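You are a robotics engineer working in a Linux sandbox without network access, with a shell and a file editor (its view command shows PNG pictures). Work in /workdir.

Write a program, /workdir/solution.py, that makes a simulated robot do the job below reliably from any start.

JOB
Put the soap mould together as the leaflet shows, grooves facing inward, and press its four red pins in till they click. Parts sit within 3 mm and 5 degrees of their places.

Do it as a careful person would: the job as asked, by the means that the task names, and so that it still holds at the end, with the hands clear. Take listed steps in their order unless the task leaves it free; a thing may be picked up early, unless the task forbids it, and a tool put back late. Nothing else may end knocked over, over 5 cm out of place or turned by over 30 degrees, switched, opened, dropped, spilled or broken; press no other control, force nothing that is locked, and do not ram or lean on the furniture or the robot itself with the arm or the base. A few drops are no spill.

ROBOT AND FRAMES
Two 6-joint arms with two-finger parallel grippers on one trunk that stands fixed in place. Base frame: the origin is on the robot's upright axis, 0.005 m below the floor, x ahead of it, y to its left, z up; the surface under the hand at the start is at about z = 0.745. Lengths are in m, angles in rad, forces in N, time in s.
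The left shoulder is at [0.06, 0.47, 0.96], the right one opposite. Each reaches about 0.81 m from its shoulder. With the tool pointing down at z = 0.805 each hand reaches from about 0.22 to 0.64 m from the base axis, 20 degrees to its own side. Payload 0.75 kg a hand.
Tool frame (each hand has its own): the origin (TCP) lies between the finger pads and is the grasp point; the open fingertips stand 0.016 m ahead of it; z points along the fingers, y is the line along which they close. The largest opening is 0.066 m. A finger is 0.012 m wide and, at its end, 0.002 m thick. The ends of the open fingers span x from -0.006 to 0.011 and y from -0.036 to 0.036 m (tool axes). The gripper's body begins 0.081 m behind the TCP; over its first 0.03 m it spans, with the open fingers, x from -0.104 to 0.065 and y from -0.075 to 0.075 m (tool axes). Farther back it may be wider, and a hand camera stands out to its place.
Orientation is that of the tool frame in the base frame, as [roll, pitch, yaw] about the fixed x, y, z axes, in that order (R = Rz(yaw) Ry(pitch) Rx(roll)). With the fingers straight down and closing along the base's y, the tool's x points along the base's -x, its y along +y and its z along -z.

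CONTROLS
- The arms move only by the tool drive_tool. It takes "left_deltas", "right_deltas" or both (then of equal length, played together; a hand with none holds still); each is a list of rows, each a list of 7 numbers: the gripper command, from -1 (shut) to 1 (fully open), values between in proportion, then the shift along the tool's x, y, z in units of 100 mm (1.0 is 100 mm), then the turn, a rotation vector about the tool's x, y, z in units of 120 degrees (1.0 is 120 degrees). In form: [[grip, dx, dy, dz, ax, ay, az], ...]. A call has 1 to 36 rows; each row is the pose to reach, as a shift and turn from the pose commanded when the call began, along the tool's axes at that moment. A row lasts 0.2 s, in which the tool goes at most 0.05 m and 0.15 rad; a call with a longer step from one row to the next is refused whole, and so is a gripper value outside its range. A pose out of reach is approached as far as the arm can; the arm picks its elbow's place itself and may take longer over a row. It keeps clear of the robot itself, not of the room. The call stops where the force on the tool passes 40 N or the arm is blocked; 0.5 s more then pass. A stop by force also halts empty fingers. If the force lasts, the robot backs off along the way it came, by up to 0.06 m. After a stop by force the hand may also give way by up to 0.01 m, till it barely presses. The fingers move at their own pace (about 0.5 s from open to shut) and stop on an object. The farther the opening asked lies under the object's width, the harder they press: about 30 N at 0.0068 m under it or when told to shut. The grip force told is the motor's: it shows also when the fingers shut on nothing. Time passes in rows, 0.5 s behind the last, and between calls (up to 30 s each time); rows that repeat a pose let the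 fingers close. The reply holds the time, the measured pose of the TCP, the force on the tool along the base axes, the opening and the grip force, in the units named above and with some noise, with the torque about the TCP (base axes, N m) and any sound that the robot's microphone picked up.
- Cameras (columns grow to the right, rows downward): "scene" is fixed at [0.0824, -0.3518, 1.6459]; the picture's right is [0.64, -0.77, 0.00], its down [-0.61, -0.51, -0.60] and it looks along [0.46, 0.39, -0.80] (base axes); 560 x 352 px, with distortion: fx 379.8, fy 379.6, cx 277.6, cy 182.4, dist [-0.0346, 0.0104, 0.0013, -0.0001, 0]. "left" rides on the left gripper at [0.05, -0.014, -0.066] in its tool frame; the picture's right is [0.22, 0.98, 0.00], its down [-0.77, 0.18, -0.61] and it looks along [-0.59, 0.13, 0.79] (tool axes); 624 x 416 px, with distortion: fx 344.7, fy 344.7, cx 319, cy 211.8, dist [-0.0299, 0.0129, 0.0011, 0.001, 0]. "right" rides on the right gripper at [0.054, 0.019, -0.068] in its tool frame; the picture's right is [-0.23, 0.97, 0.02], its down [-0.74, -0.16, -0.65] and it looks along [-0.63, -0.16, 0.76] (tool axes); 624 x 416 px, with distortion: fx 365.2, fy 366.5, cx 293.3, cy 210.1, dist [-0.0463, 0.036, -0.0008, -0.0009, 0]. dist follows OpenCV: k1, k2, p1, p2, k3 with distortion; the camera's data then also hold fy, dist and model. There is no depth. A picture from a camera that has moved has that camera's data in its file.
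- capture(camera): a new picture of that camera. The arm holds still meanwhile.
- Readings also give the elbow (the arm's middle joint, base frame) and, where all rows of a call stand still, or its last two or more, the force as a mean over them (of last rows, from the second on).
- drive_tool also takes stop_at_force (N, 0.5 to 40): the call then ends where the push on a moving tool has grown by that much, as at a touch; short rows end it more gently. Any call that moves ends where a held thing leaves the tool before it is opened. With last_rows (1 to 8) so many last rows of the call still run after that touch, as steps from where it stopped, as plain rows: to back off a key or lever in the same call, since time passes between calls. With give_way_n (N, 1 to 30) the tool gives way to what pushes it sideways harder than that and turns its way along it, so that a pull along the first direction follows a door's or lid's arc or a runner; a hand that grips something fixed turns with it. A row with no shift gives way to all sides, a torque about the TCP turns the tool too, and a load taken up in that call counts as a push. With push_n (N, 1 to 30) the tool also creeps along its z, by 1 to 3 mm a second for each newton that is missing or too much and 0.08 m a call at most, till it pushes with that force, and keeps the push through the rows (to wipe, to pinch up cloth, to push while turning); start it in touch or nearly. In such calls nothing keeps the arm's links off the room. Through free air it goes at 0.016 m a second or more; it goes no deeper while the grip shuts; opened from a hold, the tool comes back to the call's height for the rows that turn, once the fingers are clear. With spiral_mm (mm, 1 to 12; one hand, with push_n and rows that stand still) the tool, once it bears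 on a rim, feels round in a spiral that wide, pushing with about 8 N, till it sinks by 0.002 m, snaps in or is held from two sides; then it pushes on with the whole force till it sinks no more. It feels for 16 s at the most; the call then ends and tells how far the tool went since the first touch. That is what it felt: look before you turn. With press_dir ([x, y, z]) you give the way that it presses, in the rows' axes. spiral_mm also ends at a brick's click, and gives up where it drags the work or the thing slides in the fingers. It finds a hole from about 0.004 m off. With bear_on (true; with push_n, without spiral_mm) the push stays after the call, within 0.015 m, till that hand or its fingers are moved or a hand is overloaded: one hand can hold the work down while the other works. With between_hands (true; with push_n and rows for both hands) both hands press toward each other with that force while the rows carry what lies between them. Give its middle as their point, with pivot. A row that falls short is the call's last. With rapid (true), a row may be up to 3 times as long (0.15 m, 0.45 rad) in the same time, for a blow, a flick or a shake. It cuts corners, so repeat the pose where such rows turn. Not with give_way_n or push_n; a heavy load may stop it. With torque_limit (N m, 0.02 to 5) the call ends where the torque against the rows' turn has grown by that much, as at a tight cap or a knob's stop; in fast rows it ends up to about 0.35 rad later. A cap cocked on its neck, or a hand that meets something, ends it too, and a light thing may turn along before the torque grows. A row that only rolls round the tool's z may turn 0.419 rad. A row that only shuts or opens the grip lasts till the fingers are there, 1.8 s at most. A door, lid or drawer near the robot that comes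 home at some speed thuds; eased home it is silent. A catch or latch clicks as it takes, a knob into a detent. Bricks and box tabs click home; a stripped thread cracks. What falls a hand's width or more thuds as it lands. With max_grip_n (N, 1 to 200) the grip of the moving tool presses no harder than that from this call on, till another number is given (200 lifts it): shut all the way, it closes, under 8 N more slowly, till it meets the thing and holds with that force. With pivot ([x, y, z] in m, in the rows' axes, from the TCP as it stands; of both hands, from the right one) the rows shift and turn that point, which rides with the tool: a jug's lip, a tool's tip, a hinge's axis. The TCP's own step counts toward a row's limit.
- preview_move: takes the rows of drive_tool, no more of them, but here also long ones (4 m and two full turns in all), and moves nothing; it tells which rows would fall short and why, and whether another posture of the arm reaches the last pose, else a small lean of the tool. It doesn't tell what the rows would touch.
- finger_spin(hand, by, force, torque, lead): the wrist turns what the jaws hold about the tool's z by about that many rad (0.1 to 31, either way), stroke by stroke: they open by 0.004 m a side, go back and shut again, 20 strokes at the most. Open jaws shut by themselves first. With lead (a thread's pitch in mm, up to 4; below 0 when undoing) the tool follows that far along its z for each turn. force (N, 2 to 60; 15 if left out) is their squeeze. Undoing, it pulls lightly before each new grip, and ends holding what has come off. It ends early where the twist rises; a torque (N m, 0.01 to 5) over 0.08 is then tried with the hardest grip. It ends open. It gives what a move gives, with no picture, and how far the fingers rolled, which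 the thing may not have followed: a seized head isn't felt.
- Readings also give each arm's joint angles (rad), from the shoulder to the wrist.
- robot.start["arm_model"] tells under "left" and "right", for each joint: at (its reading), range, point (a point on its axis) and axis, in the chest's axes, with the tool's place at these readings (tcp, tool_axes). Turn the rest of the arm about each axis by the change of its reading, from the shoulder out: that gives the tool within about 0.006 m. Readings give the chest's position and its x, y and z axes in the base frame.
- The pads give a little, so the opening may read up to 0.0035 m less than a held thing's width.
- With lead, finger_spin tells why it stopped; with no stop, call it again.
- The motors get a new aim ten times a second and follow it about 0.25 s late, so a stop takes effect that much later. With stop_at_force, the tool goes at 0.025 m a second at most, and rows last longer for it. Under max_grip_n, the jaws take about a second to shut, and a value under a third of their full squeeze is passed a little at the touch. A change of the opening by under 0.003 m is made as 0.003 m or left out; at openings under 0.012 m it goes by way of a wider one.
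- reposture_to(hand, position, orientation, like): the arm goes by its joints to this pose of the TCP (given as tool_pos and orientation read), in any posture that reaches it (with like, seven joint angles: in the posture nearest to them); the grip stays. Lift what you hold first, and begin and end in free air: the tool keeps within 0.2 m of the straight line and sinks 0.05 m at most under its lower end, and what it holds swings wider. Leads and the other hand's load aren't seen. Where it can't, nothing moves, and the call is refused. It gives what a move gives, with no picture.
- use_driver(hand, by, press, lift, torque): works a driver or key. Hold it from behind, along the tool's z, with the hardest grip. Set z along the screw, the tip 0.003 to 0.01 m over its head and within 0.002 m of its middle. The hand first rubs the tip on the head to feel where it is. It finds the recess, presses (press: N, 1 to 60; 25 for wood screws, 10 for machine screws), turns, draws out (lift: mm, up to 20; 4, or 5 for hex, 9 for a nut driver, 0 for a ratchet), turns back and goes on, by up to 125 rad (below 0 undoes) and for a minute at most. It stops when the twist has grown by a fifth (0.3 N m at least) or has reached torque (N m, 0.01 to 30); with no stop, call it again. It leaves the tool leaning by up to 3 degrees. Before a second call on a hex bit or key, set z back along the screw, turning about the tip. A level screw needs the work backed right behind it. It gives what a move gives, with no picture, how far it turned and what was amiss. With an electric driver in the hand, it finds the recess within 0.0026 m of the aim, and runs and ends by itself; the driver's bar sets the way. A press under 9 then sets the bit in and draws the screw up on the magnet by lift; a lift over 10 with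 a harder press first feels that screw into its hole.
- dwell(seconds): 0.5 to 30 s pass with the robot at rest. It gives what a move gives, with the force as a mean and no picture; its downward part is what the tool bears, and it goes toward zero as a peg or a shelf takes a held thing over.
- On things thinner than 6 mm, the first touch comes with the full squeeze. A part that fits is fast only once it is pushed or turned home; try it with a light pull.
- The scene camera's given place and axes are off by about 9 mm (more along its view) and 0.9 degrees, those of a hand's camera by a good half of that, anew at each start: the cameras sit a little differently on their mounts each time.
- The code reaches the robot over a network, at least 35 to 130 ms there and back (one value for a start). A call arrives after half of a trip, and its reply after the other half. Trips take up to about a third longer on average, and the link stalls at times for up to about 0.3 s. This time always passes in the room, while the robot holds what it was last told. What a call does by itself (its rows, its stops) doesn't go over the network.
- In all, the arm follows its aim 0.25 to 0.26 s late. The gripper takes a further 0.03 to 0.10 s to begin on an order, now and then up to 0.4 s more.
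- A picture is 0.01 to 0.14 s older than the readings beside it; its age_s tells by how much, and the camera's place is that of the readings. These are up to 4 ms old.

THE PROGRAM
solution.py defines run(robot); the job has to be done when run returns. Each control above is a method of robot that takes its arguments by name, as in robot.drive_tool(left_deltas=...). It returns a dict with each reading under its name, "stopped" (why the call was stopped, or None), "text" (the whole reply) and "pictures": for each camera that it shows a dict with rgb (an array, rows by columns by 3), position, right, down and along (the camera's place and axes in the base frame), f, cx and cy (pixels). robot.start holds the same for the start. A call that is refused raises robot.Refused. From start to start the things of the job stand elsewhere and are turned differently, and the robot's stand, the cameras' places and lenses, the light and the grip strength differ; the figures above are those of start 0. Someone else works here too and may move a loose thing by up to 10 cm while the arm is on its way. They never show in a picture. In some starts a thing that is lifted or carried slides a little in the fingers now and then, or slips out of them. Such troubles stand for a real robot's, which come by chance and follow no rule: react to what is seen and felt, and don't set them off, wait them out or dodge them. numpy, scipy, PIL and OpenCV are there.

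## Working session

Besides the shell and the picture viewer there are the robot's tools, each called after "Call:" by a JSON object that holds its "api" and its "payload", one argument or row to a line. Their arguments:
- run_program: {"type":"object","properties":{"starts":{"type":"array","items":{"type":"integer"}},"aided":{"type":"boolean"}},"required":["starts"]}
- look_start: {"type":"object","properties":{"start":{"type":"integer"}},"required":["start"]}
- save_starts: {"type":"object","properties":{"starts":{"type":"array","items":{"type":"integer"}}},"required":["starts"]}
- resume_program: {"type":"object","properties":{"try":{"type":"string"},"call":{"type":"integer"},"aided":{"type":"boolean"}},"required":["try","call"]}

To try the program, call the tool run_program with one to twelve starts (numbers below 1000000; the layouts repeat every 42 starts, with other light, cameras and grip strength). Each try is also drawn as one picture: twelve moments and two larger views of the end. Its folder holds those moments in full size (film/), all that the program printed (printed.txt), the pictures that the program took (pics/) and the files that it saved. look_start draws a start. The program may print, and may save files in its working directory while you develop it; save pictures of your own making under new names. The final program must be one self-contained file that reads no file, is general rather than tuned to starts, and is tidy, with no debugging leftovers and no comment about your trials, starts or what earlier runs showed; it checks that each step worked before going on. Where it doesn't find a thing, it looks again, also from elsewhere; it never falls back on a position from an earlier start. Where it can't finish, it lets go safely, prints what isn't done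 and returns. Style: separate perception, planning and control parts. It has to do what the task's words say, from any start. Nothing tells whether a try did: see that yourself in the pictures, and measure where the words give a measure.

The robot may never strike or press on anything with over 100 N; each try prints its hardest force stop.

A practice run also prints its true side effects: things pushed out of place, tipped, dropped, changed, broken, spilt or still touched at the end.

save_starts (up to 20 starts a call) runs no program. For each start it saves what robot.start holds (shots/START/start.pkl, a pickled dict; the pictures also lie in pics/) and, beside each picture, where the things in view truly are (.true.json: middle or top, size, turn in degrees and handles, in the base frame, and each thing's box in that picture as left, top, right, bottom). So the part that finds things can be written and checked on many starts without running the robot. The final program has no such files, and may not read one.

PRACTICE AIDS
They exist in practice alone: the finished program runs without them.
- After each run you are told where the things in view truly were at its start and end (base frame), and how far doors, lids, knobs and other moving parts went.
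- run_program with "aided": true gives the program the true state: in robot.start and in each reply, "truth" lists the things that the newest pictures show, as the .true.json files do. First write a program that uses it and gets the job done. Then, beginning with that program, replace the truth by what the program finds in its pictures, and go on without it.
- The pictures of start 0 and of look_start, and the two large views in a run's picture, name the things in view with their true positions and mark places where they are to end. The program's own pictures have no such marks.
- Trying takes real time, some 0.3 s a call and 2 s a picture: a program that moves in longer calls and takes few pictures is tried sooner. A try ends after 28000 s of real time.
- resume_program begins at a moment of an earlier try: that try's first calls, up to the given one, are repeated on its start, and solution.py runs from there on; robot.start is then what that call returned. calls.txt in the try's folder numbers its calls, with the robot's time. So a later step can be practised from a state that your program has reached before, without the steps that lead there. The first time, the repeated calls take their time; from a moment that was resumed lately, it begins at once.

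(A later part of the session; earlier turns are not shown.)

```bash
cd /workdir; grep -v '#DBG' src/d_vision.py
```

```text
# ==================================================================================================
# Perception: fitting the models' edges to pictures
# ==================================================================================================

# Log colour to brightness, red against green, and yellow against blue.
OPPONENT = np.array([[1 / 3, 1 / 3, 1 / 3], [1.2, -1.2, 0], [0.5, 0.5, -1]], np.float32)
# Passes of a fit: how many pixels to search across each edge, and the shrinking match widths.
FINE = ((5, (2, 1.5, 1)), (3, (1, 0.8, 0.8)))
WIDE = ((12, (6, 5, 4, 3, 2)),) + FINE
CAMERA_SLACK = (0.6 * MM, 0.002)  # how far a calibrated camera may be from where it is reckoned

# How materials look: where each of the three tones, taken against the mat, fades in and out.
LOOKS = {"mat": ((-1.0, -0.6, 0.4, 0.7), (-9, -8, -0.16, -0.08), (-0.25, -0.15, 0.15, 0.3)),
         "wall": ((-0.4, 0.5, 8, 9), (-0.1, 0.0, 0.65, 0.85), (0.12, 0.25, 8, 9)),
         "white": ((-0.2, 0.7, 8, 9), (-0.2, -0.1, 0.12, 0.22), (-0.2, -0.1, 0.12, 0.22)),
         "blue": ((-0.8, 0.5, 8, 9), (-9, -8, -0.15, -0.05), (-9, -8, -0.17, -0.08)),
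         "block": ((-9, -8, 0.6, 0.9), (0.0, 0.1, 0.65, 0.85), (-0.1, 0.05, 0.6, 0.8)),
         "red": ((-1.6, -1.0, 8, 9), (0.55, 0.85, 8, 9), (-9, -8, 1.5, 2.0))}


def tone(rgb):
    return np.log(np.asarray(rgb, np.float32) + 12) @ OPPONENT.T


TONES = tone(list(COLOURS.values()))


def is_white(tones):
    return length(tones[..., 1:] - TONES[MATERIAL["white"], 1:]) < 0.01


def spread(position, angle):
    """Covariance of a twist that is equally unsure in all directions."""
    return np.diag([position ** 2] * 3 + [angle ** 2] * 3)


def flat_spread(position, yaw, height=0.05 * MM, tilt=1e-4):
    """Covariance of the twist of a thing that stands on a level surface."""
    return np.diag(np.square([position, position, height, tilt, tilt, yaw]))


def camera_pose(picture):
    axes = np.array([picture["right"], picture["down"], picture["along"]]).T
    return frame(Rotation.from_matrix(axes).as_matrix(), picture["position"])


class View:
    """A picture with its camera's pose and a mask of where the robot hides the table."""

    def __init__(self, picture, arms, arm=None):
        self.rgb = np.ascontiguousarray(picture["rgb"], np.uint8)
        self.focal = np.array([picture["f"], picture.get("fy", picture["f"])])
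        self.centre = np.array([picture["cx"], picture["cy"]])
        self.distortion = np.array(picture.get("dist", np.zeros(5)))
        self.arm, self.reckoned = arm, camera_pose(picture)
        self.postures = {each: (each.joints, each.opening) for each in arms}
        self.reckon()

    @property
    def joints(self):
        return self.postures[self.arm][0]

    def reckon(self):
        """Works out the camera's pose and the mask from the arms' present calibration."""
        self.pose = self.reckoned = self.arm.camera(self.joints) if self.arm else self.reckoned
        self.hidden = np.zeros(self.rgb.shape[:2], np.uint8)
        for arm, posture in self.postures.items():
            self.hide(arm, *posture)
        self.hidden = cv2.dilate(self.hidden, np.ones((7, 7), np.uint8))
        self.hidden[:2] = self.hidden[-2:] = self.hidden[:, :2] = self.hidden[:, -2:] = 1

    def hide(self, arm, joints, opening):
        tool, heights = arm.tool(joints), np.linspace(FINGER[0, 0], FINGER[-1, 0], 16)
        for finger in finger_points(opening, heights):
            pixels, depth = self.project(apply(tool, finger).reshape(4, -1, 3))
            for k in range(len(heights) - 1):
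                corners = pixels[:, k:k + 2][depth[:, k:k + 2] > 0.004]
                if len(corners) > 2:
                    hull = cv2.convexHull(np.round(corners).astype(np.int32))
                    cv2.fillConvexPoly(self.hidden, hull, 1)
                    cv2.polylines(self.hidden, [hull], True, 1, 7 if arm is self.arm else 1)
        if arm is not self.arm:
            centres, radii = arm.balls(joints, opening)
            body = apply(inverse(tool), centres)[:, 2] < -0.065
            for pixel, depth, radius in zip(*self.project(centres[body]), radii[body]):
                if depth > radius:
                    size = 1.1 * radius * self.focal[0] / depth
                    cv2.circle(self.hidden, (int(pixel[0]), int(pixel[1])), int(size), 1, -1)

    def pixels(self, local):
        """Where points given in the camera's frame fall in the picture."""
        depth = np.maximum(local[..., 2], 1e-3)
        x, y = local[..., 0] / depth, local[..., 1] / depth
        k1, k2, p1, p2, k3 = self.distortion
        r = np.minimum(x * x + y * y, 1.8)
        gain, near = 1 + r * (k1 + r * (k2 + r * k3)), r < 1.8
        bent = np.stack([x * gain + near * (2 * p1 * x * y + p2 * (r + 2 * x * x)),
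                         y * gain + near * (p1 * (r + 2 * y * y) + 2 * p2 * x * y)], -1)
        return bent * self.focal + self.centre

    def project(self, points):
        local = (points - self.pose[:3, 3]) @ self.pose[:3, :3]
        return self.pixels(local), local[..., 2]

    def shows(self, pixels):
        rows, columns = self.hidden.shape
        u = np.clip(pixels[..., 0] + 0.5, 0, columns - 1).astype(int)
        v = np.clip(pixels[..., 1] + 0.5, 0, rows - 1).astype(int)
        return self.hidden[v, u] == 0

    def cover(self, parts):
        """A mask of where some parts lie in the picture."""
        mask = np.zeros(self.hidden.shape, np.float32)
        for pixels, depth in (self.project(part.corners) for part in parts):
            if depth.min() > 0.02:
                cv2.fillConvexPoly(mask, cv2.convexHull(np.int32(pixels)), 1)
        return mask

    def colours(self, pixels):
        return cv2.remap(self.rgb, pixels.astype(np.float32), None, cv2.INTER_LINEAR,
                         borderMode=cv2.BORDER_REPLICATE).astype(np.float32)

    def likeness(self, material):
        """How much each pixel looks like a material, from 0 to 1."""
        tones = tone(cv2.GaussianBlur(self.rgb, (0, 0), 2 if material == "mat" else 0.6))
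        tint = self.arm.tint if self.arm else 0
        tones[..., 1] -= tint / 2  # as likely the camera's as the mat's own
        pallor = max(tint / 2 - 0.02, 0)
        green = tones[::4, ::4][(tones[::4, ::4, 1] < pallor - 0.1) & (self.hidden[::4, ::4] == 0)]
        tones -= (np.median(green, 0) if len(green) > 200 else TONES[MATERIAL["mat"]]) * [1, 0, 0.6]
        tones[..., 1] -= pallor * (material == "mat")
        tones[self.rgb[..., 0] > 244, 1:] += 0.13 * (material == "wall")  # overexposed wood looks pale
        fades = [np.interp(tones[..., k], bounds, (0, 1, 1, 0)) for k, bounds in enumerate(LOOKS[material])]
        return np.prod(fades, 0, np.float32)


def cast_rays(eye, rays, parts):
    """How far each ray goes till it meets a part, and the tone expected there."""
    reach, tones = np.full(len(rays), np.inf), np.tile(TONES[MATERIAL["mat"]], (len(rays), 1))
    for part in parts:
        shape, axes = part.shape, part.pose[:3, :3]
        origin, local = (eye - part.pose[:3, 3]) @ axes / part.scale, rays @ axes / part.scale + 1e-12
        near = np.nonzero(box_entry(origin, local, shape.low, shape.high)[0] < reach)[0]
        if not len(near):
            continue
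        entry, by_axis = box_entry(origin, local[near, None], shape.boxes[:, 0], shape.boxes[:, 1])
        first = np.nonzero(entry.min(1) < reach[near])[0]
        box, hit = entry[first].argmin(1), near[first]
        reach[hit], axis = entry[first, box], by_axis[first, box].argmax(1)
        level = origin[axis] + local[hit, axis] * reach[hit]
        recessed = (level > shape.low[axis] + 1e-4) & (level < shape.high[axis] - 1e-4)
        tones[hit] = TONES[shape.materials[box]]
        tones[hit, 0] -= (np.abs(axes[2, axis]) < 0.5) * (0.5 + 0.35 * recessed)
    return reach, tones


class Trace:
    """A part's visible edge samples in one view, with the picture's edges found across them."""

    def __init__(self, view, part, scene, radius):
        self.view, self.part, self.radius = view, part, radius
        eye = view.pose[:3, 3]
        blockers = [p for p in scene if p is not part] + ([] if part.kind == "pin" else [part])
        rows = part.shape.outline(apply(inverse(part.pose), eye) / part.scale)
        points = apply(part.pose, rows[:, :3] * part.scale)
        pixels, depth = view.project(points)
        tangents, rays = rows[:, 3:6] @ part.pose[:3, :3].T, unit(points - eye)
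        across = np.cross(tangents, rays)
        keep = np.nonzero(view.shows(pixels) & (depth > 0.02) & (length(across) > 0.25))[0]
        if len(keep):
            keep = keep[cast_rays(eye, rays[keep], blockers)[0] > length(points[keep] - eye) - 0.6 * MM]
        self.count = len(keep)
        if not self.count:
            return
        rows, points, rays, across = rows[keep], points[keep], rays[keep], across[keep]
        aside = unit(across) * 1.5 / view.focal[0]
        left, right = np.split(cast_rays(eye, np.r_[rays + aside, rays - aside], blockers)[1], 2)
        paint = rows[:, 7].astype(int)
        left[paint != UNPAINTED] = TONES[paint[paint != UNPAINTED]]
        self.local, self.origin = rows[:, :3], pixels[keep]
        self.weight = rows[:, 6] * length(across) * (length(left - right) > 0.05)
        self.weight[is_white(left) & is_white(right)] *= 0.5
        along = unit(view.project(points + 1e-4 * tangents[keep])[0] - self.origin)
        coarseness = np.maximum(part.shape.softness * view.focal[0] / depth[keep, None], 1)
        self.normal = along[:, ::-1] * [1, -1] / coarseness
        self.find_edges(along * coarseness, left[:, None], right[:, None], paint == MATERIAL["steel"])

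    def find_edges(self, along, left, right, mirrors):
        """Rates colour steps across each sample by how well they agree with the expected step."""
        steps = span(self.radius + 2, 0.5)
        line = self.origin[:, None] + along[:, None, ::-1] * [1, -1] * steps[:, None]
        profile = sum(self.view.colours(line + k * along[:, None]) for k in (-0.8, 0, 0.8)) / 3
        after, before = (profile[:, 4:] + profile[:, 3:-1]) / 2, (profile[:, :-4] + profile[:, 1:-3]) / 2
        step = after - before
        if mirrors.any():  # steel has no colour of its own: any sharp step counts, and no smooth one
            step[mirrors] = 1.5 * (step[mirrors] - cv2.GaussianBlur(step[mirrors], (0, 1), 3))
        change = (2 * step / (after + before + 24)) @ OPPONENT.T
        size = length(change) + 1e-6
        expected, least = left - right, 0.0
        if self.part.kind == "pin":  # it is glossy, and may show against anything
            expected, least = (left - tone(before)) * [0.25, 1, 1], np.where(mirrors, 1, 0.25)[:, None]
        agreement = np.clip(((change * unit(expected)).sum(2) / size - 0.1) / 0.6, least, 1)
        response = agreement * size ** 2 / (size ** 2 + 0.01) * self.view.shows(line[:, 2:-2])
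        self.response = response[:, 1:-1]
        slope = length(step)
        a, b, c = slope[:, :-2], slope[:, 1:-1], slope[:, 2:]
        peak = (b > a) & (b >= c)
        place = np.where(peak, steps[3:-3] + 0.25 * (a - c) / np.minimum(a - 2 * b + c, -1e-6), 999)
        best = np.argsort(-self.response * peak, axis=1)[:, :4]
        self.strength = np.take_along_axis(self.response * peak, best, 1)
        self.place = np.take_along_axis(place, best, 1)

    def match(self, width):
        """Pairs each sample with an edge; gives the misses in pixels and how much each counts."""
        view = self.view
        self.points = apply(self.part.pose, self.local * self.part.scale)
        pixels, depth = view.project(self.points)
        misses = ((pixels - self.origin) * self.normal).sum(1)[:, None] - self.place
        belief = self.strength * np.exp(-0.5 * np.minimum((misses / width) ** 2, 60))
        best = np.arange(self.count), belief.argmax(1)
        slant = (self.points - view.pose[:3, 3]) @ view.pose[:3, :2] / depth[:, None]
        pull = np.c_[self.normal, -(self.normal * slant).sum(1)] * (view.focal[0] / depth)[:, None]
        self.pull = pull @ view.pose[:3, :3].T
        return misses[best], self.weight * belief[best] ** 2 / (belief.sum(1) + 0.05)

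    def slopes(self, pivot):
        """How the last misses change when the part moves by a twist about the pivot."""
        return np.c_[self.pull, np.cross(self.points - pivot, self.pull)]


def trace_all(views, parts, scene, radius):
    traces = (Trace(view, part, scene, radius) for view in views for part in parts)
    return [trace for trace in traces if trace.count]


@dataclass
class Fit:
    """How well the pictures bear out a fit."""
    traces: list
    information: np.ndarray  # from the pictures alone, on the twists of the groups, then the views

    def evidence(self, *parts, width=1.0):
        """The weight of the edge samples that were found, and of all that should show."""
        traces = [t for t in self.traces if not parts or t.part in parts]
        return sum(t.match(width)[1].sum() for t in traces), sum(t.weight.sum() for t in traces)

    def quality(self, *parts):
        found, expected = self.evidence(*parts)
        return found / (expected + 15)


def fit(views, scene, groups=(), fixed=(), passes=FINE, slack=CAMERA_SLACK):
    """Adjusts the views' poses and those of some groups of parts until the edges agree.

    A group is a list of parts that move as one, with the covariance of its first part's twist.
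    The fixed parts only serve to place the cameras; the scene's parts may hide others.
    """
    slot = {part: k for k, (parts, _) in enumerate(groups) for part in parts}
    movers = [parts[0] for parts, _ in groups] + list(views)
    homes = [parts[0].pose for parts, _ in groups] + [view.reckoned for view in views]
    priors = np.linalg.inv([covariance for _, covariance in groups] + [spread(*slack)] * len(views))
    blocks = np.arange(6 * len(movers)).reshape(-1, 6)
    for radius, widths in passes:
        traces = trace_all(views, [*slot, *fixed], scene, radius)
        for width in widths:
            normal, push = np.zeros((blocks.size, blocks.size)), np.zeros(blocks.size)
            for trace in traces:
                miss, weight = trace.match(width)
                slopes, block = -trace.slopes(trace.view.pose[:3, 3]), blocks[movers.index(trace.view)]
                if trace.part in slot:
                    k = slot[trace.part]
                    slopes = np.c_[slopes, trace.slopes(movers[k].pose[:3, 3])]
                    block = np.r_[block, blocks[k]]
                weighted = slopes.T * weight / width ** 2
                normal[np.ix_(block, block)] += weighted @ slopes
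                push[block] -= weighted @ miss
            information = normal.copy()
            strays = offset(np.array([mover.pose for mover in movers]), np.array(homes))
            for block, prior, stray in zip(blocks, priors, strays):
                normal[np.ix_(block, block)] += prior
                push[block] -= prior @ stray
            twists = np.linalg.solve(normal, push).reshape(-1, 6)
            for (parts, _), twist in zip(groups, twists):
                move_together(parts, nudge(parts[0].pose, twist))
            for view, twist in zip(views, twists[len(groups):]):
                view.pose = nudge(view.pose, twist)
    return Fit(traces, information)


def move_together(parts, pose):
    """Gives the first part this pose, and carries the others along."""
    motion = pose @ inverse(parts[0].pose)
    for part in parts[1:]:
        part.pose = motion @ part.pose
    parts[0].pose = pose


def best_twist(views, parts, scene, twists, pivot, radius, blur=2):
    """Of many small twists of some parts about a pivot, the one that lays most edges on edges."""
    traces = trace_all(views, parts, scene, radius)
    if not traces:
        return np.zeros(6)
    for trace in traces:
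        trace.match(1.0)
    slopes = np.concatenate([trace.slopes(pivot) for trace in traces])
    response = np.concatenate([trace.response * trace.weight[:, None] for trace in traces])
    stride = 1 + len(slopes) * len(twists) // 4_000_000
    slopes, response = slopes[::stride], response[::stride].astype(np.float32)
    response = cv2.GaussianBlur(cv2.dilate(response, np.ones((1, 2 * blur + 1))), (4 * blur + 1, 1), blur)
    response[:, [0, -1]] = 0
    column = np.clip(2 * (twists @ slopes.T + radius) + 0.5, 0, response.shape[1] - 1).astype(np.int16)
    modesty = 1 - 0.08 * length(twists / (np.abs(twists).max(0) + 1e-3))
    return twists[(response[np.arange(len(slopes)), column].sum(1) * modesty).argmax()]
```

```bash
cd /workdir; grep -v '#DBG' src/e_finding.py
```

```text
# ==================================================================================================
# Perception: finding things on the table, and calibrating the arms
# ==================================================================================================

WORKSPACE = np.array([[0.16, -0.72], [0.86, 0.72]])  # the part of the table that the arms can reach


class TopView:
    """A level plane laid out as a grid, with x along its rows."""

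    def __init__(self, height, step, area=WORKSPACE):
        self.height, self.step, self.corner = height, step, area[0]
        xs, ys = (np.arange(low, high, step) for low, high in area.T)
        self.points = grid(xs, ys, [height]).reshape(len(xs), len(ys), 3).swapaxes(0, 1)

    def layers(self, views, image_of):
        """Each view's image laid on the plane, and where it shows the plane at all."""
        for view in views:
            pixels = view.project(self.points)[0].astype(np.float32)
            yield cv2.remap(image_of(view), pixels, None, cv2.INTER_LINEAR), view.shows(pixels)

    def blend(self, views, image_of, doubt=1e-3):
        total, count = 0, doubt
        for layer, shows in self.layers(views, image_of):
            shows = shows.reshape(shows.shape + (1,) * (layer.ndim - 2))
            total, count = total + layer * shows, count + shows
        return (total / count).astype(np.float32)

    def likeness(self, views, material):
        return self.blend(views, lambda view: view.likeness(material), doubt=0.3)

    def on_table(self, bench):
        inside = np.zeros(self.points.shape[:2], np.uint8)
        cv2.fillConvexPoly(inside, np.int32((bench.outline - self.corner) / self.step), 1)
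        return cv2.dilate(inside, np.ones((int(0.03 / self.step),) * 2)) > 0

    def vacant(self, bench):
        """Where the plane lies outside the things that are known."""
        known = [part for part in bench.resting if part.kind != "holder"]
        return np.all([part.distance(self.points) > 0.002 for part in known], 0)

    def scan(self, layer, template, yaws, count=1, spacing=0.01):
        """The best (score, pose) pairs for a template, which scores means of the layer over boxes."""
        rows, columns = layer.shape[:2]
        finds = []
        for yaw in yaws:
            spin = turn("z", -yaw)[:2, :2]
            corners = grid((0, columns), (0, rows)) @ spin.T
            start, size = corners.min(0), np.ptp(corners, axis=0).astype(int)
            turned = cv2.warpAffine(layer, np.c_[spin, -start], tuple(size))

            def mean(size_x, size_y, x=0.0, y=0.0):
                box = tuple(int(side / self.step / 2) * 2 + 1 for side in (size_x, size_y))
                return np.roll(cv2.blur(turned, box), (-round(y / self.step), -round(x / self.step)), (0, 1))

            score = template(mean)
            for _ in range(min(count, 6)):
                _, best, _, (u, v) = cv2.minMaxLoc(score)
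                x, y = ((u, v) + start) @ spin * self.step + self.corner
                finds.append((best, shift(x, y, self.height) @ turn("z", yaw)))
                along, across = int(0.1 / self.step), int(spacing / self.step)
                score[max(v - across, 0):v + across + 1, max(u - along, 0):u + along] = -np.inf
        return distinct(finds, count, spacing)


def distinct(finds, count, spacing):
    """The best of some (score, pose) pairs, leaving out those that lie along a better one."""
    kept = []
    for score, pose in sorted(finds, key=lambda find: -find[0]):
        apart = (np.abs(inverse(other) @ pose) for _, other in kept)
        double = any(d[0, 3] < 0.1 and d[1, 3] < spacing and d[1, 0] < 0.25 for d in apart)
        if len(kept) < count and not double:
            kept.append((score, pose))
    return kept


def find_base(views, table):
    """The base's rough pose: a white rectangle in a wooden border."""
    (board_x, board_y, height), (liner_x, liner_y, _) = np.array([BOARD, LINER]) * MM

    def template(mean):
        inside, scores = mean(0.85 * liner_x, 0.85 * liner_y), []
        for sign in (-1, 1):
            for border in (mean(0.025, liner_y, x=sign * (board_x + liner_x) / 4),
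                           mean(liner_x, 0.025, y=sign * (board_y + liner_y) / 4)):
                step = border - inside
                scores.append(np.minimum(step[..., 1] + step[..., 2], 3 * step[..., 1]))
                scores.append(0.5 - step[..., 0])
        return np.min(scores, 0) + 0.5 * np.mean(scores[::2], 0) - 2 * length(inside[..., 1:])

    top = TopView(table + height, 0.004, WORKSPACE * [1, 0.6])
    layer = top.blend(views, lambda view: tone(view.rgb))
    score, pose = top.scan(layer, template, np.arange(-180, 0, 3) * DEG)[0]
    return Part("base", shift(z=-height) @ pose, 1.0) if score > 0.5 else None


def sight_base(view, base, reach):
    """Places a camera by the base alone; gives the weights of its twist, or None if it fails."""
    steps = span(reach, 0.008)
    spins = grid(steps, steps, span(0.6 * reach, 0.025))
    twists = np.array([np.r_[0, 0, depth, spin] for depth in span(0.1 * reach, 0.016) for spin in spins])
    twists = (twists.reshape(-1, 3) @ view.pose[:3, :3].T).reshape(-1, 6)
    radius = int(1.3 * reach * view.focal[0])
    view.pose = nudge(view.pose, -best_twist([view], [base], [base], twists, view.pose[:3, 3], radius, 4))
    result = fit([view], [base], fixed=[base], passes=WIDE, slack=(0.01, 0.04))
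    if result.quality() < 0.45:
        return None
    covariance = np.linalg.inv(0.1 * result.information + np.eye(6)) + spread(0.25 * MM, 0.001)
    return np.linalg.cholesky(np.linalg.inv(covariance)).T


def adjust_arms(arms, base, sightings):
    """Fits the arms' errors and the base's pose and scale to the sightings; gives their misfits."""
    views, weights = zip(*sightings)
    seen = inverse(base.pose) @ np.array([view.pose for view in views])
    seen[:, :3, 3] /= base.scale
    joints, home, trust = np.array([view.joints for view in views]), base.pose, np.ones((len(views), 1))
    spreads = np.r_[np.tile(ERROR_SPREAD, len(arms)), 0.1, 0.1, 0.1, 0.3, 0.04]

    def misfits(values):
        *errors, x, y, z, yaw, growth = values * spreads
        base.pose, base.scale = nudge(home, (x, y, z, 0, 0, yaw)), 1 + growth
        reckoned = np.empty_like(seen)
        for arm, own in zip(arms, np.reshape(errors, (len(arms), -1))):
            arm.set_errors(own)
            taken = [view.arm is arm for view in views]
            reckoned[taken] = arm.camera(joints[taken])
        measured = base.pose @ frame(seen[:, :3, :3], seen[:, :3, 3] * base.scale)
        return np.einsum("nij,nj->ni", weights, offset(reckoned, measured))

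    values = np.concatenate([arm.errors for arm in arms] + [[0, 0, 0, 0, base.scale - 1]]) / spreads
    for tolerance in (100, 30, 10, 5, 4, 4):
        values = least_squares(lambda v: np.r_[(trust * misfits(v)).ravel(), v], values, max_nfev=4).x
        misfit = length(misfits(values))
        trust = (1 + (misfit[:, None] / tolerance) ** 2) ** -0.5
    return misfit


def calibrate(arms, base, views):
    """Calibrates the arms on pictures of the bare base; gives the views that bear it out."""
    agreeing = []
    for reach in (0.15, 0.05, 0.01):
        for view in views:
            view.reckon()
        sightings = [(view, sight_base(view, base, reach)) for view in views]
        sightings = [(view, weights) for view, weights in sightings if weights is not None]
        if sightings:
            misfit = adjust_arms(arms, base, sightings)
            agreeing = [view for (view, _), miss in zip(sightings, misfit) if miss < 6]
    for view in views:
        view.reckon()
    return agreeing


def find_tint(views, base):
    """How much redder than usual the mat round the base looks in one camera's views."""
    points, tones = apply(base.pose, grid(span(0.2, 0.01), span(0.17, 0.01), [0])), []
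    for view in views:
        pixels = view.project(points[base.distance(points) > 0.02])[0]
        colours = np.mean([view.colours((pixels + step)[None])[0] for step in grid(*[span(2, 2)] * 2)], 0)
        tones += list(tone(colours[view.shows(pixels)]))
    redness = [red for _, red, yellow in tones if abs(yellow) < 0.28]
    return np.quantile(redness, 0.3) + 0.26 if redness else 0


def find_outline(views, bench):
    """The outline of the mat that covers the table, as far as it has been seen."""
    top = TopView(bench.table, 0.005, WORKSPACE + [[-0.1, 0], [0.1, 0]])
    mat = cv2.morphologyEx(np.uint8(top.likeness(views, "mat") > 0.5), cv2.MORPH_OPEN, np.ones((5, 5)))
    patches = cv2.connectedComponents(cv2.dilate(mat, np.ones((7, 7))))[1] * mat
    large = np.bincount(patches.ravel())[patches] > 1500
    points = np.r_[top.points[(mat > 0) & large][:, :2], bench.outline, [bench.base.middle[:2]]]
    return cv2.convexHull(points.astype(np.float32))[:, 0]


def find_fence(outline):
    """The table's right end, along which the room's wall runs, as an outward normal and a distance."""
    normals = turn("z", np.arange(-115, -64) * DEG)[:, :3, 0]
    resting_arm = grid((-0.05, 0.3), [-0.57])
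    distances = (np.r_[outline, resting_arm] @ normals[:, :2].T).max(0)
    nearest = np.argmin(distances - normals @ [0.5, -0.3, 0])
    return normals[nearest], distances[nearest]


def find_leaflet(views, bench):
    """The leaflet, by its foot: a long line behind the base with white beyond it and none before."""
    def template(mean):
        return np.minimum(*[mean(0.18, 0.02, x, 0.012) - mean(0.18, 0.02, x, -0.012) for x in (-0.1, 0.1)])

    top = TopView(bench.table, 0.005, WORKSPACE + [[0.3, 0], [0.1, 0]])
    layer = top.likeness(views, "white") * (bench.base.distance(top.points) > 0.005)
    score, pose = top.scan(layer, template, np.arange(-130, -49, 2.5) * DEG)[0]
    foot = pose if score > 0.15 else bench.base.pose @ shift(y=0.14)
    return Part("leaflet", foot @ turn("x", -LEAFLET_LEAN) @ shift(y=LEAFLET[1] / 2 * MM), 1.0)


def closest_views(views, part, count):
    """The views that show most of a part."""
    points = apply(part.pose, part.balls()[:, :3])
    worth = [(view.shows(pixels) * (depth > 0.03) / length(points - view.pose[:3, 3])).mean()
             for view in views for pixels, depth in [view.project(points)]]
    return [views[k] for k in np.argsort(worth)[::-1][:count] if worth[k] > 0]


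def try_pose(views, parts, scene, covariance, twists=None):
    """Fits a guess at the pose of some parts, leaving the views as they are; gives its quality."""
    poses, pose = [view.pose for view in views], parts[0].pose
    if twists is not None:
        move_together(parts, nudge(pose, best_twist(views, parts, scene, twists, pose[:3, 3], 24)))
    quality = fit(views, scene, [(parts, covariance)]).quality()
    for view, pose in zip(views, poses):
        view.pose = pose
    return quality


def sliding_twists(pose, along, across, yaw, lean=0.0):
    """All combinations of some steps along a pose, across it, round it and about a divider's top edge."""
    steps = grid(along, across, [0], span(lean, 0.05), [0], yaw)
    steps[:, 1] += steps[:, 3] * DIVIDER_HEIGHT * MM
    return apply(turn("z", yaw_of(pose)), steps.reshape(-1, 3)).reshape(-1, 6)


def slot_lean(part):
    """How far a part may lean because it stands loosely in the holder."""
    return 0.15 * ("divider" in part.kind and part.pose[2, 2] > 0.9)


def in_holder(part):
    return slot_lean(part) > 0 and not part.askew


def lacking(bench, kind):
    return len(SEATS.get(kind, [None])) - sum(part.kind == kind for part in bench.parts)


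def has_room(guess, other):
    """Whether a part can be where it is guessed to be, given a thing that is known."""
    if other.kind == "leaflet":  # its foot looks like a leaning bar
        return not guess.askew or other.distance(guess.middle) > 0.015
    crosswise = guess.askew and abs(guess.pose[:3, 0] @ other.pose[:3, 0]) < 0.5
    if other.kind == "holder" or other.seat is not None and crosswise and guess.quality > 0.6:
        return True  # slots and notches let them into each other
    return guess.gap_to(other) > -min(0.6 * guess.size.min(), 0.003 if guess.askew else 0.005)


def adopt(bench, guesses, least):
    """Takes on the best of some (quality, part) guesses, as far as they are lacking and have room."""
    for quality, part in sorted(guesses, key=lambda guess: -guess[0]):
        part.quality = quality
        if quality > least and lacking(bench, part.kind):
            if all(has_room(part, other) for other in bench.resting):
                bench.parts.append(part)


def bar_template(size_x, size_y):
    def template(mean):
        flanks = [mean(size_x, 0.004, y=sign * (size_y / 2 + 0.004)) for sign in (-1, 1)]
        ends = [mean(0.016, size_y, x=sign * (size_x / 2 + 0.012)) for sign in (-1, 1)]
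        return mean(size_x, 0.8 * size_y) - 0.4 * sum(flanks) - 0.1 * sum(ends)

    return template


def guess_bars(views, bench, kind, floor=0.0, rolls=(0,)):
    """Guesses at walls, dividers or the block, resting on a floor and rolled about their length."""
    scale, shape = bench.base.scale, SHAPES[kind]
    centring = shift(z=-shape.high[2] * scale / 2)
    size_x, size_y, size_z = np.abs(apply(turn("x", rolls[0]), shape.high - shape.low)) * scale
    flips, rolls = grid((0, np.pi) if "wall" in kind else [0], rolls).T
    attitudes = shift(z=-size_z / 2) @ turn("z", flips) @ turn("x", rolls) @ centring
    top, guesses = TopView(bench.table + floor + size_z, 0.002), []
    layer = top.likeness(views, shape.material) * top.vacant(bench)
    layer *= bench.base.distance(top.points - [0, 0, size_z - 0.004]) > 0.003
    layer[~top.on_table(bench)] = 0.5  # so that the table's border doesn't pass for a bar
    yaws = np.arange(0, 180, 1.5) * DEG
    for score, pose in top.scan(layer, bar_template(size_x, size_y), yaws, lacking(bench, kind) + 6):
        rough = Part(kind, pose @ attitudes[0], scale)
        near = closest_views(views, rough, 5)
        twists = sliding_twists(pose, span(0.016, 0.002), span(0.003, 0.001), span(0.021, 0.007),
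                                slot_lean(rough))
        for slide in (0, -0.03, 0.03) if score > 0.15 and near else ():
            parts = [Part(kind, each, scale) for each in pose @ shift(slide) @ attitudes]
            qualities = [try_pose(near, [part], bench.parts, part_spread(part), twists) for part in parts]
            guesses += zip(qualities, parts)
            if max(qualities) > 0.6:
                break
    return guesses


def guess_attitudes(views, bench, kind, middle):
    """(quality, bar) pairs for a bar that lies about a level pose, sloping a little and rolled anyhow."""
    scale = bench.base.scale
    centring = shift(z=-SHAPES[kind].high[2] * scale / 2)
    near = closest_views(views, Part(kind, middle @ centring, scale), 5)
    steps = grid(span(0.016, 0.008), span(0.012, 0.003), span(0.012, 0.004),
                 [0], span(0.2, 0.05), span(0.05, 0.025))
    twists = (steps.reshape(-1, 3) @ middle[:3, :3].T).reshape(-1, 6)

    def attempt(pose, twists):
        part = Part(kind, pose @ centring, scale, askew=True)
        try_pose(near, [part], bench.parts, part_spread(part), twists)
        slides = np.outer(span(0.018, 0.0015), np.r_[part.pose[:3, 0], 0, 0, 0])
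        return try_pose(near, [part], bench.parts, part_spread(part), slides) - 0.05, part

    rough = [attempt(middle @ turn("x", roll), twists) for roll in np.arange(0, 180, 20) * DEG if near]
    halves = inverse(centring) @ turn("z", [0, 0, np.pi, np.pi]) @ turn("x", [0, np.pi, 0, np.pi])
    best = sorted(rough, key=lambda guess: guess[0])[-2:]
    return [attempt(pose, None) for _, part in best for pose in part.pose @ halves]


def guess_fallen(views, bench, kind):
    """Guesses at a wall or divider that lies on other things or leans on them."""
    shape, spots, guesses = SHAPES[kind], [], []
    alike = [part for part in bench.resting if part.shape.material == shape.material]
    images = {view: view.likeness(shape.material) ** 2 * (1 - 0.6 * view.cover(alike)) for view in views}
    for height in np.arange(0.003, 0.07, 0.008):
        top = TopView(bench.table + height, 0.003)
        layer = top.blend(views, images.get, 0.3) * top.vacant(bench) * top.on_table(bench)
        for width in (0.01, 0.036):
            spots += top.scan(layer, bar_template(2 * shape.high[0], width), np.arange(0, 180, 3) * DEG, 4)
    for _, middle in distinct(spots, 8, 0.02):
        guesses += guess_attitudes(views, bench, kind, middle)
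    return guesses


def part_spread(part):
    """How unsure the pose of a part is that has just been found, or was left alone for a while."""
    if part.kind == "pin":
        lying = abs(part.pose[2, 2] - PIN_SLOPE) < 0.02
        return flat_spread(0.004, 0.15, 0.3 * MM if lying else 1 * MM, 0.004 if lying else 0.05)
    if part.askew:
        return spread(0.003, 0.08)
    lean = np.r_[0, 0, 0, part.pose[:3, 0]] * slot_lean(part) / 3
    tilt = 0.01 if "divider" in part.kind else 0.002
    return flat_spread(0.003, 0.02, 0.3 * MM, tilt) + np.outer(lean, lean)


def find_heads(views, bench, heights, count):
    """The reddest small spots at some heights over the table."""
    tops, heads = [TopView(bench.table + height, 0.004) for height in heights], []
    layers = [top.likeness(views, "red") for top in tops]
    redness = np.array([(cv2.GaussianBlur(layer, (0, 0), 1.3) - cv2.GaussianBlur(layer, (0, 0), 5))
                        * top.vacant(bench) * top.on_table(bench) for top, layer in zip(tops, layers)])
    points = np.array([top.points for top in tops])
    while len(heads) < count and redness.max() > 0.2:
        heads.append(points.reshape(-1, 3)[redness.argmax()])
        apart = points - heads[-1]
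        redness[length(apart[..., :2]) < 0.016 + 0.3 * np.abs(apart[..., 2])] = 0
    return heads


def guess_shafts(views, bench, head, slopes):
    """(quality, pin) pairs for a head, with the shaft in the directions that fit best."""
    scale = bench.base.scale
    to_point = shift(z=-HEAD_MIDDLE * MM * scale)
    pins = [Part("pin", shift(*head) @ turn("z", yaw) @ turn("y", np.pi / 2 - slope) @ to_point, scale)
            for yaw, slope in grid(np.arange(0, 360, 8) * DEG, slopes)]
    near = closest_views(views, pins[0], 4)
    pins.sort(key=lambda pin: -edge_mark(near, pin))
    doubt = spread(0.003, 0.1) if len(slopes) > 1 else part_spread(pins[0])
    return [(try_pose(near, [pin], bench.parts, doubt) - 0.05 * (len(slopes) > 1), pin) for pin in pins[:3]]


def guess_pins(views, bench):
    """Guesses at pins that lie flat on the table, or lean on something, or lie on it."""
    count, guesses = lacking(bench, "pin"), []
    for head in find_heads(views, bench, [HEAD_RADIUS * MM * bench.base.scale], 2 * count):
        guesses += guess_shafts(views, bench, head, [PIN_SLOPE])
    for head in find_heads(views, bench, np.arange(10, 80, 10) * MM, 2 * count):
        steepest = np.arcsin(min((head[2] - bench.table) / HEAD_MIDDLE / MM, 1))
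        if steepest > 0.25:
            guesses += guess_shafts(views, bench, head, np.linspace(0, steepest, int(steepest / 0.3) + 2))
    return guesses


def edge_mark(views, part, scene=()):
    """A quick rating of how well a part's outline lies near edges in the pictures."""
    traces = trace_all(views, [part], scene, 4)
    return sum(trace.match(2.5)[1].sum() for trace in traces) / (sum(t.weight.sum() for t in traces) + 30)


def place_holder(views, bench):
    """The holder, which stands crosswise under the middles of the upright dividers, if there are any."""
    dividers = [part for part in bench.loose if "divider" in part.kind and part.pose[2, 2] > 0.9]
    if not dividers:
        return []
    x, y, _ = np.mean([part.middle for part in dividers], 0)
    pose = shift(x, y, bench.table) @ turn("z", yaw_of(dividers[0].pose) + np.pi / 2)
    holders = [Part("holder", pose @ shift(slide), bench.base.scale)
               for slide in span(0.014 * (6 - len(dividers)), 0.014)]
    return [max(holders, key=lambda holder: edge_mark(closest_views(views, holder, 4), holder, dividers))]


def colour_misfit(masks, part):
    """How badly a bar agrees with where views show its colour: it should do so up to its ends, not beyond."""
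    x, _, z = part.size
    levels = z * np.array([1] if in_holder(part) else [0.2, 0.5, 0.8])  # there, its faces lie in shadow
    inside = apply(part.pose, grid(span(0.45 * x, 0.09 * x), [0], levels))
    beyond = apply(part.pose, grid((-x / 2 - 0.02, x / 2 + 0.02), [0], [levels.mean()]))
    alike = shown = 1e-3
    for view in closest_views(list(masks), part, 6):
        pixels = view.project(np.r_[inside, beyond])[0]
        mask = cv2.remap(masks[view], np.float32([pixels]), None, cv2.INTER_NEAREST)[0]
        alike, shown = alike + mask * view.shows(pixels), shown + view.shows(pixels)
    return 0.5 * (1 - alike[:-2].sum() / shown[:-2].sum()) + 0.2 * (alike / (shown + 0.1))[-2:].max() ** 3


def find_bars(views, bench, kinds, floor):
    """Finds the bars of some kinds: those that stand on a floor and, if any are in doubt, those that fell."""
    known, guesses = list(bench.parts), []
    masks = {kind: {view: cv2.dilate(np.uint8(view.likeness(SHAPES[kind].material) > 0.15), np.ones((3, 3)))
                    for view in views} for kind in kinds}
    searches = (lambda kind: guess_bars(views, bench, kind, floor),
                lambda kind: guess_bars(views, bench, kind, rolls=(np.pi / 2, -np.pi / 2)),
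                lambda kind: guess_fallen(views, bench, kind) if lacking(bench, kind) else [])
    for search in searches:
        if any(lacking(bench, kind) for kind in kinds):
            guesses += [(quality + 0.08 + 0.1 * in_holder(part) - colour_misfit(masks[kind], part), part)
                        for kind in kinds for quality, part in search(kind) if quality > 0.3]
            bench.parts = list(known)
            adopt(bench, guesses, 0.52)
    adopt(bench, guesses, 0.33)


def find_stock(views, bench):
    """Finds all the loose things anew."""
    bench.parts = [part for part in bench.parts if part not in bench.loose]
    review_mould(views, bench)
    find_bars(views, bench, ("long wall", "short wall"), 0)
    find_bars(views, bench, ("long divider", "short divider"), HOLDER_FLOOR * MM)
    bench.parts += place_holder(views, bench)
    adopt(bench, guess_bars(views, bench, "block", rolls=(0, np.pi / 2, -np.pi / 2)), 0.35)
    adopt(bench, guess_pins(views, bench), 0.3)
```

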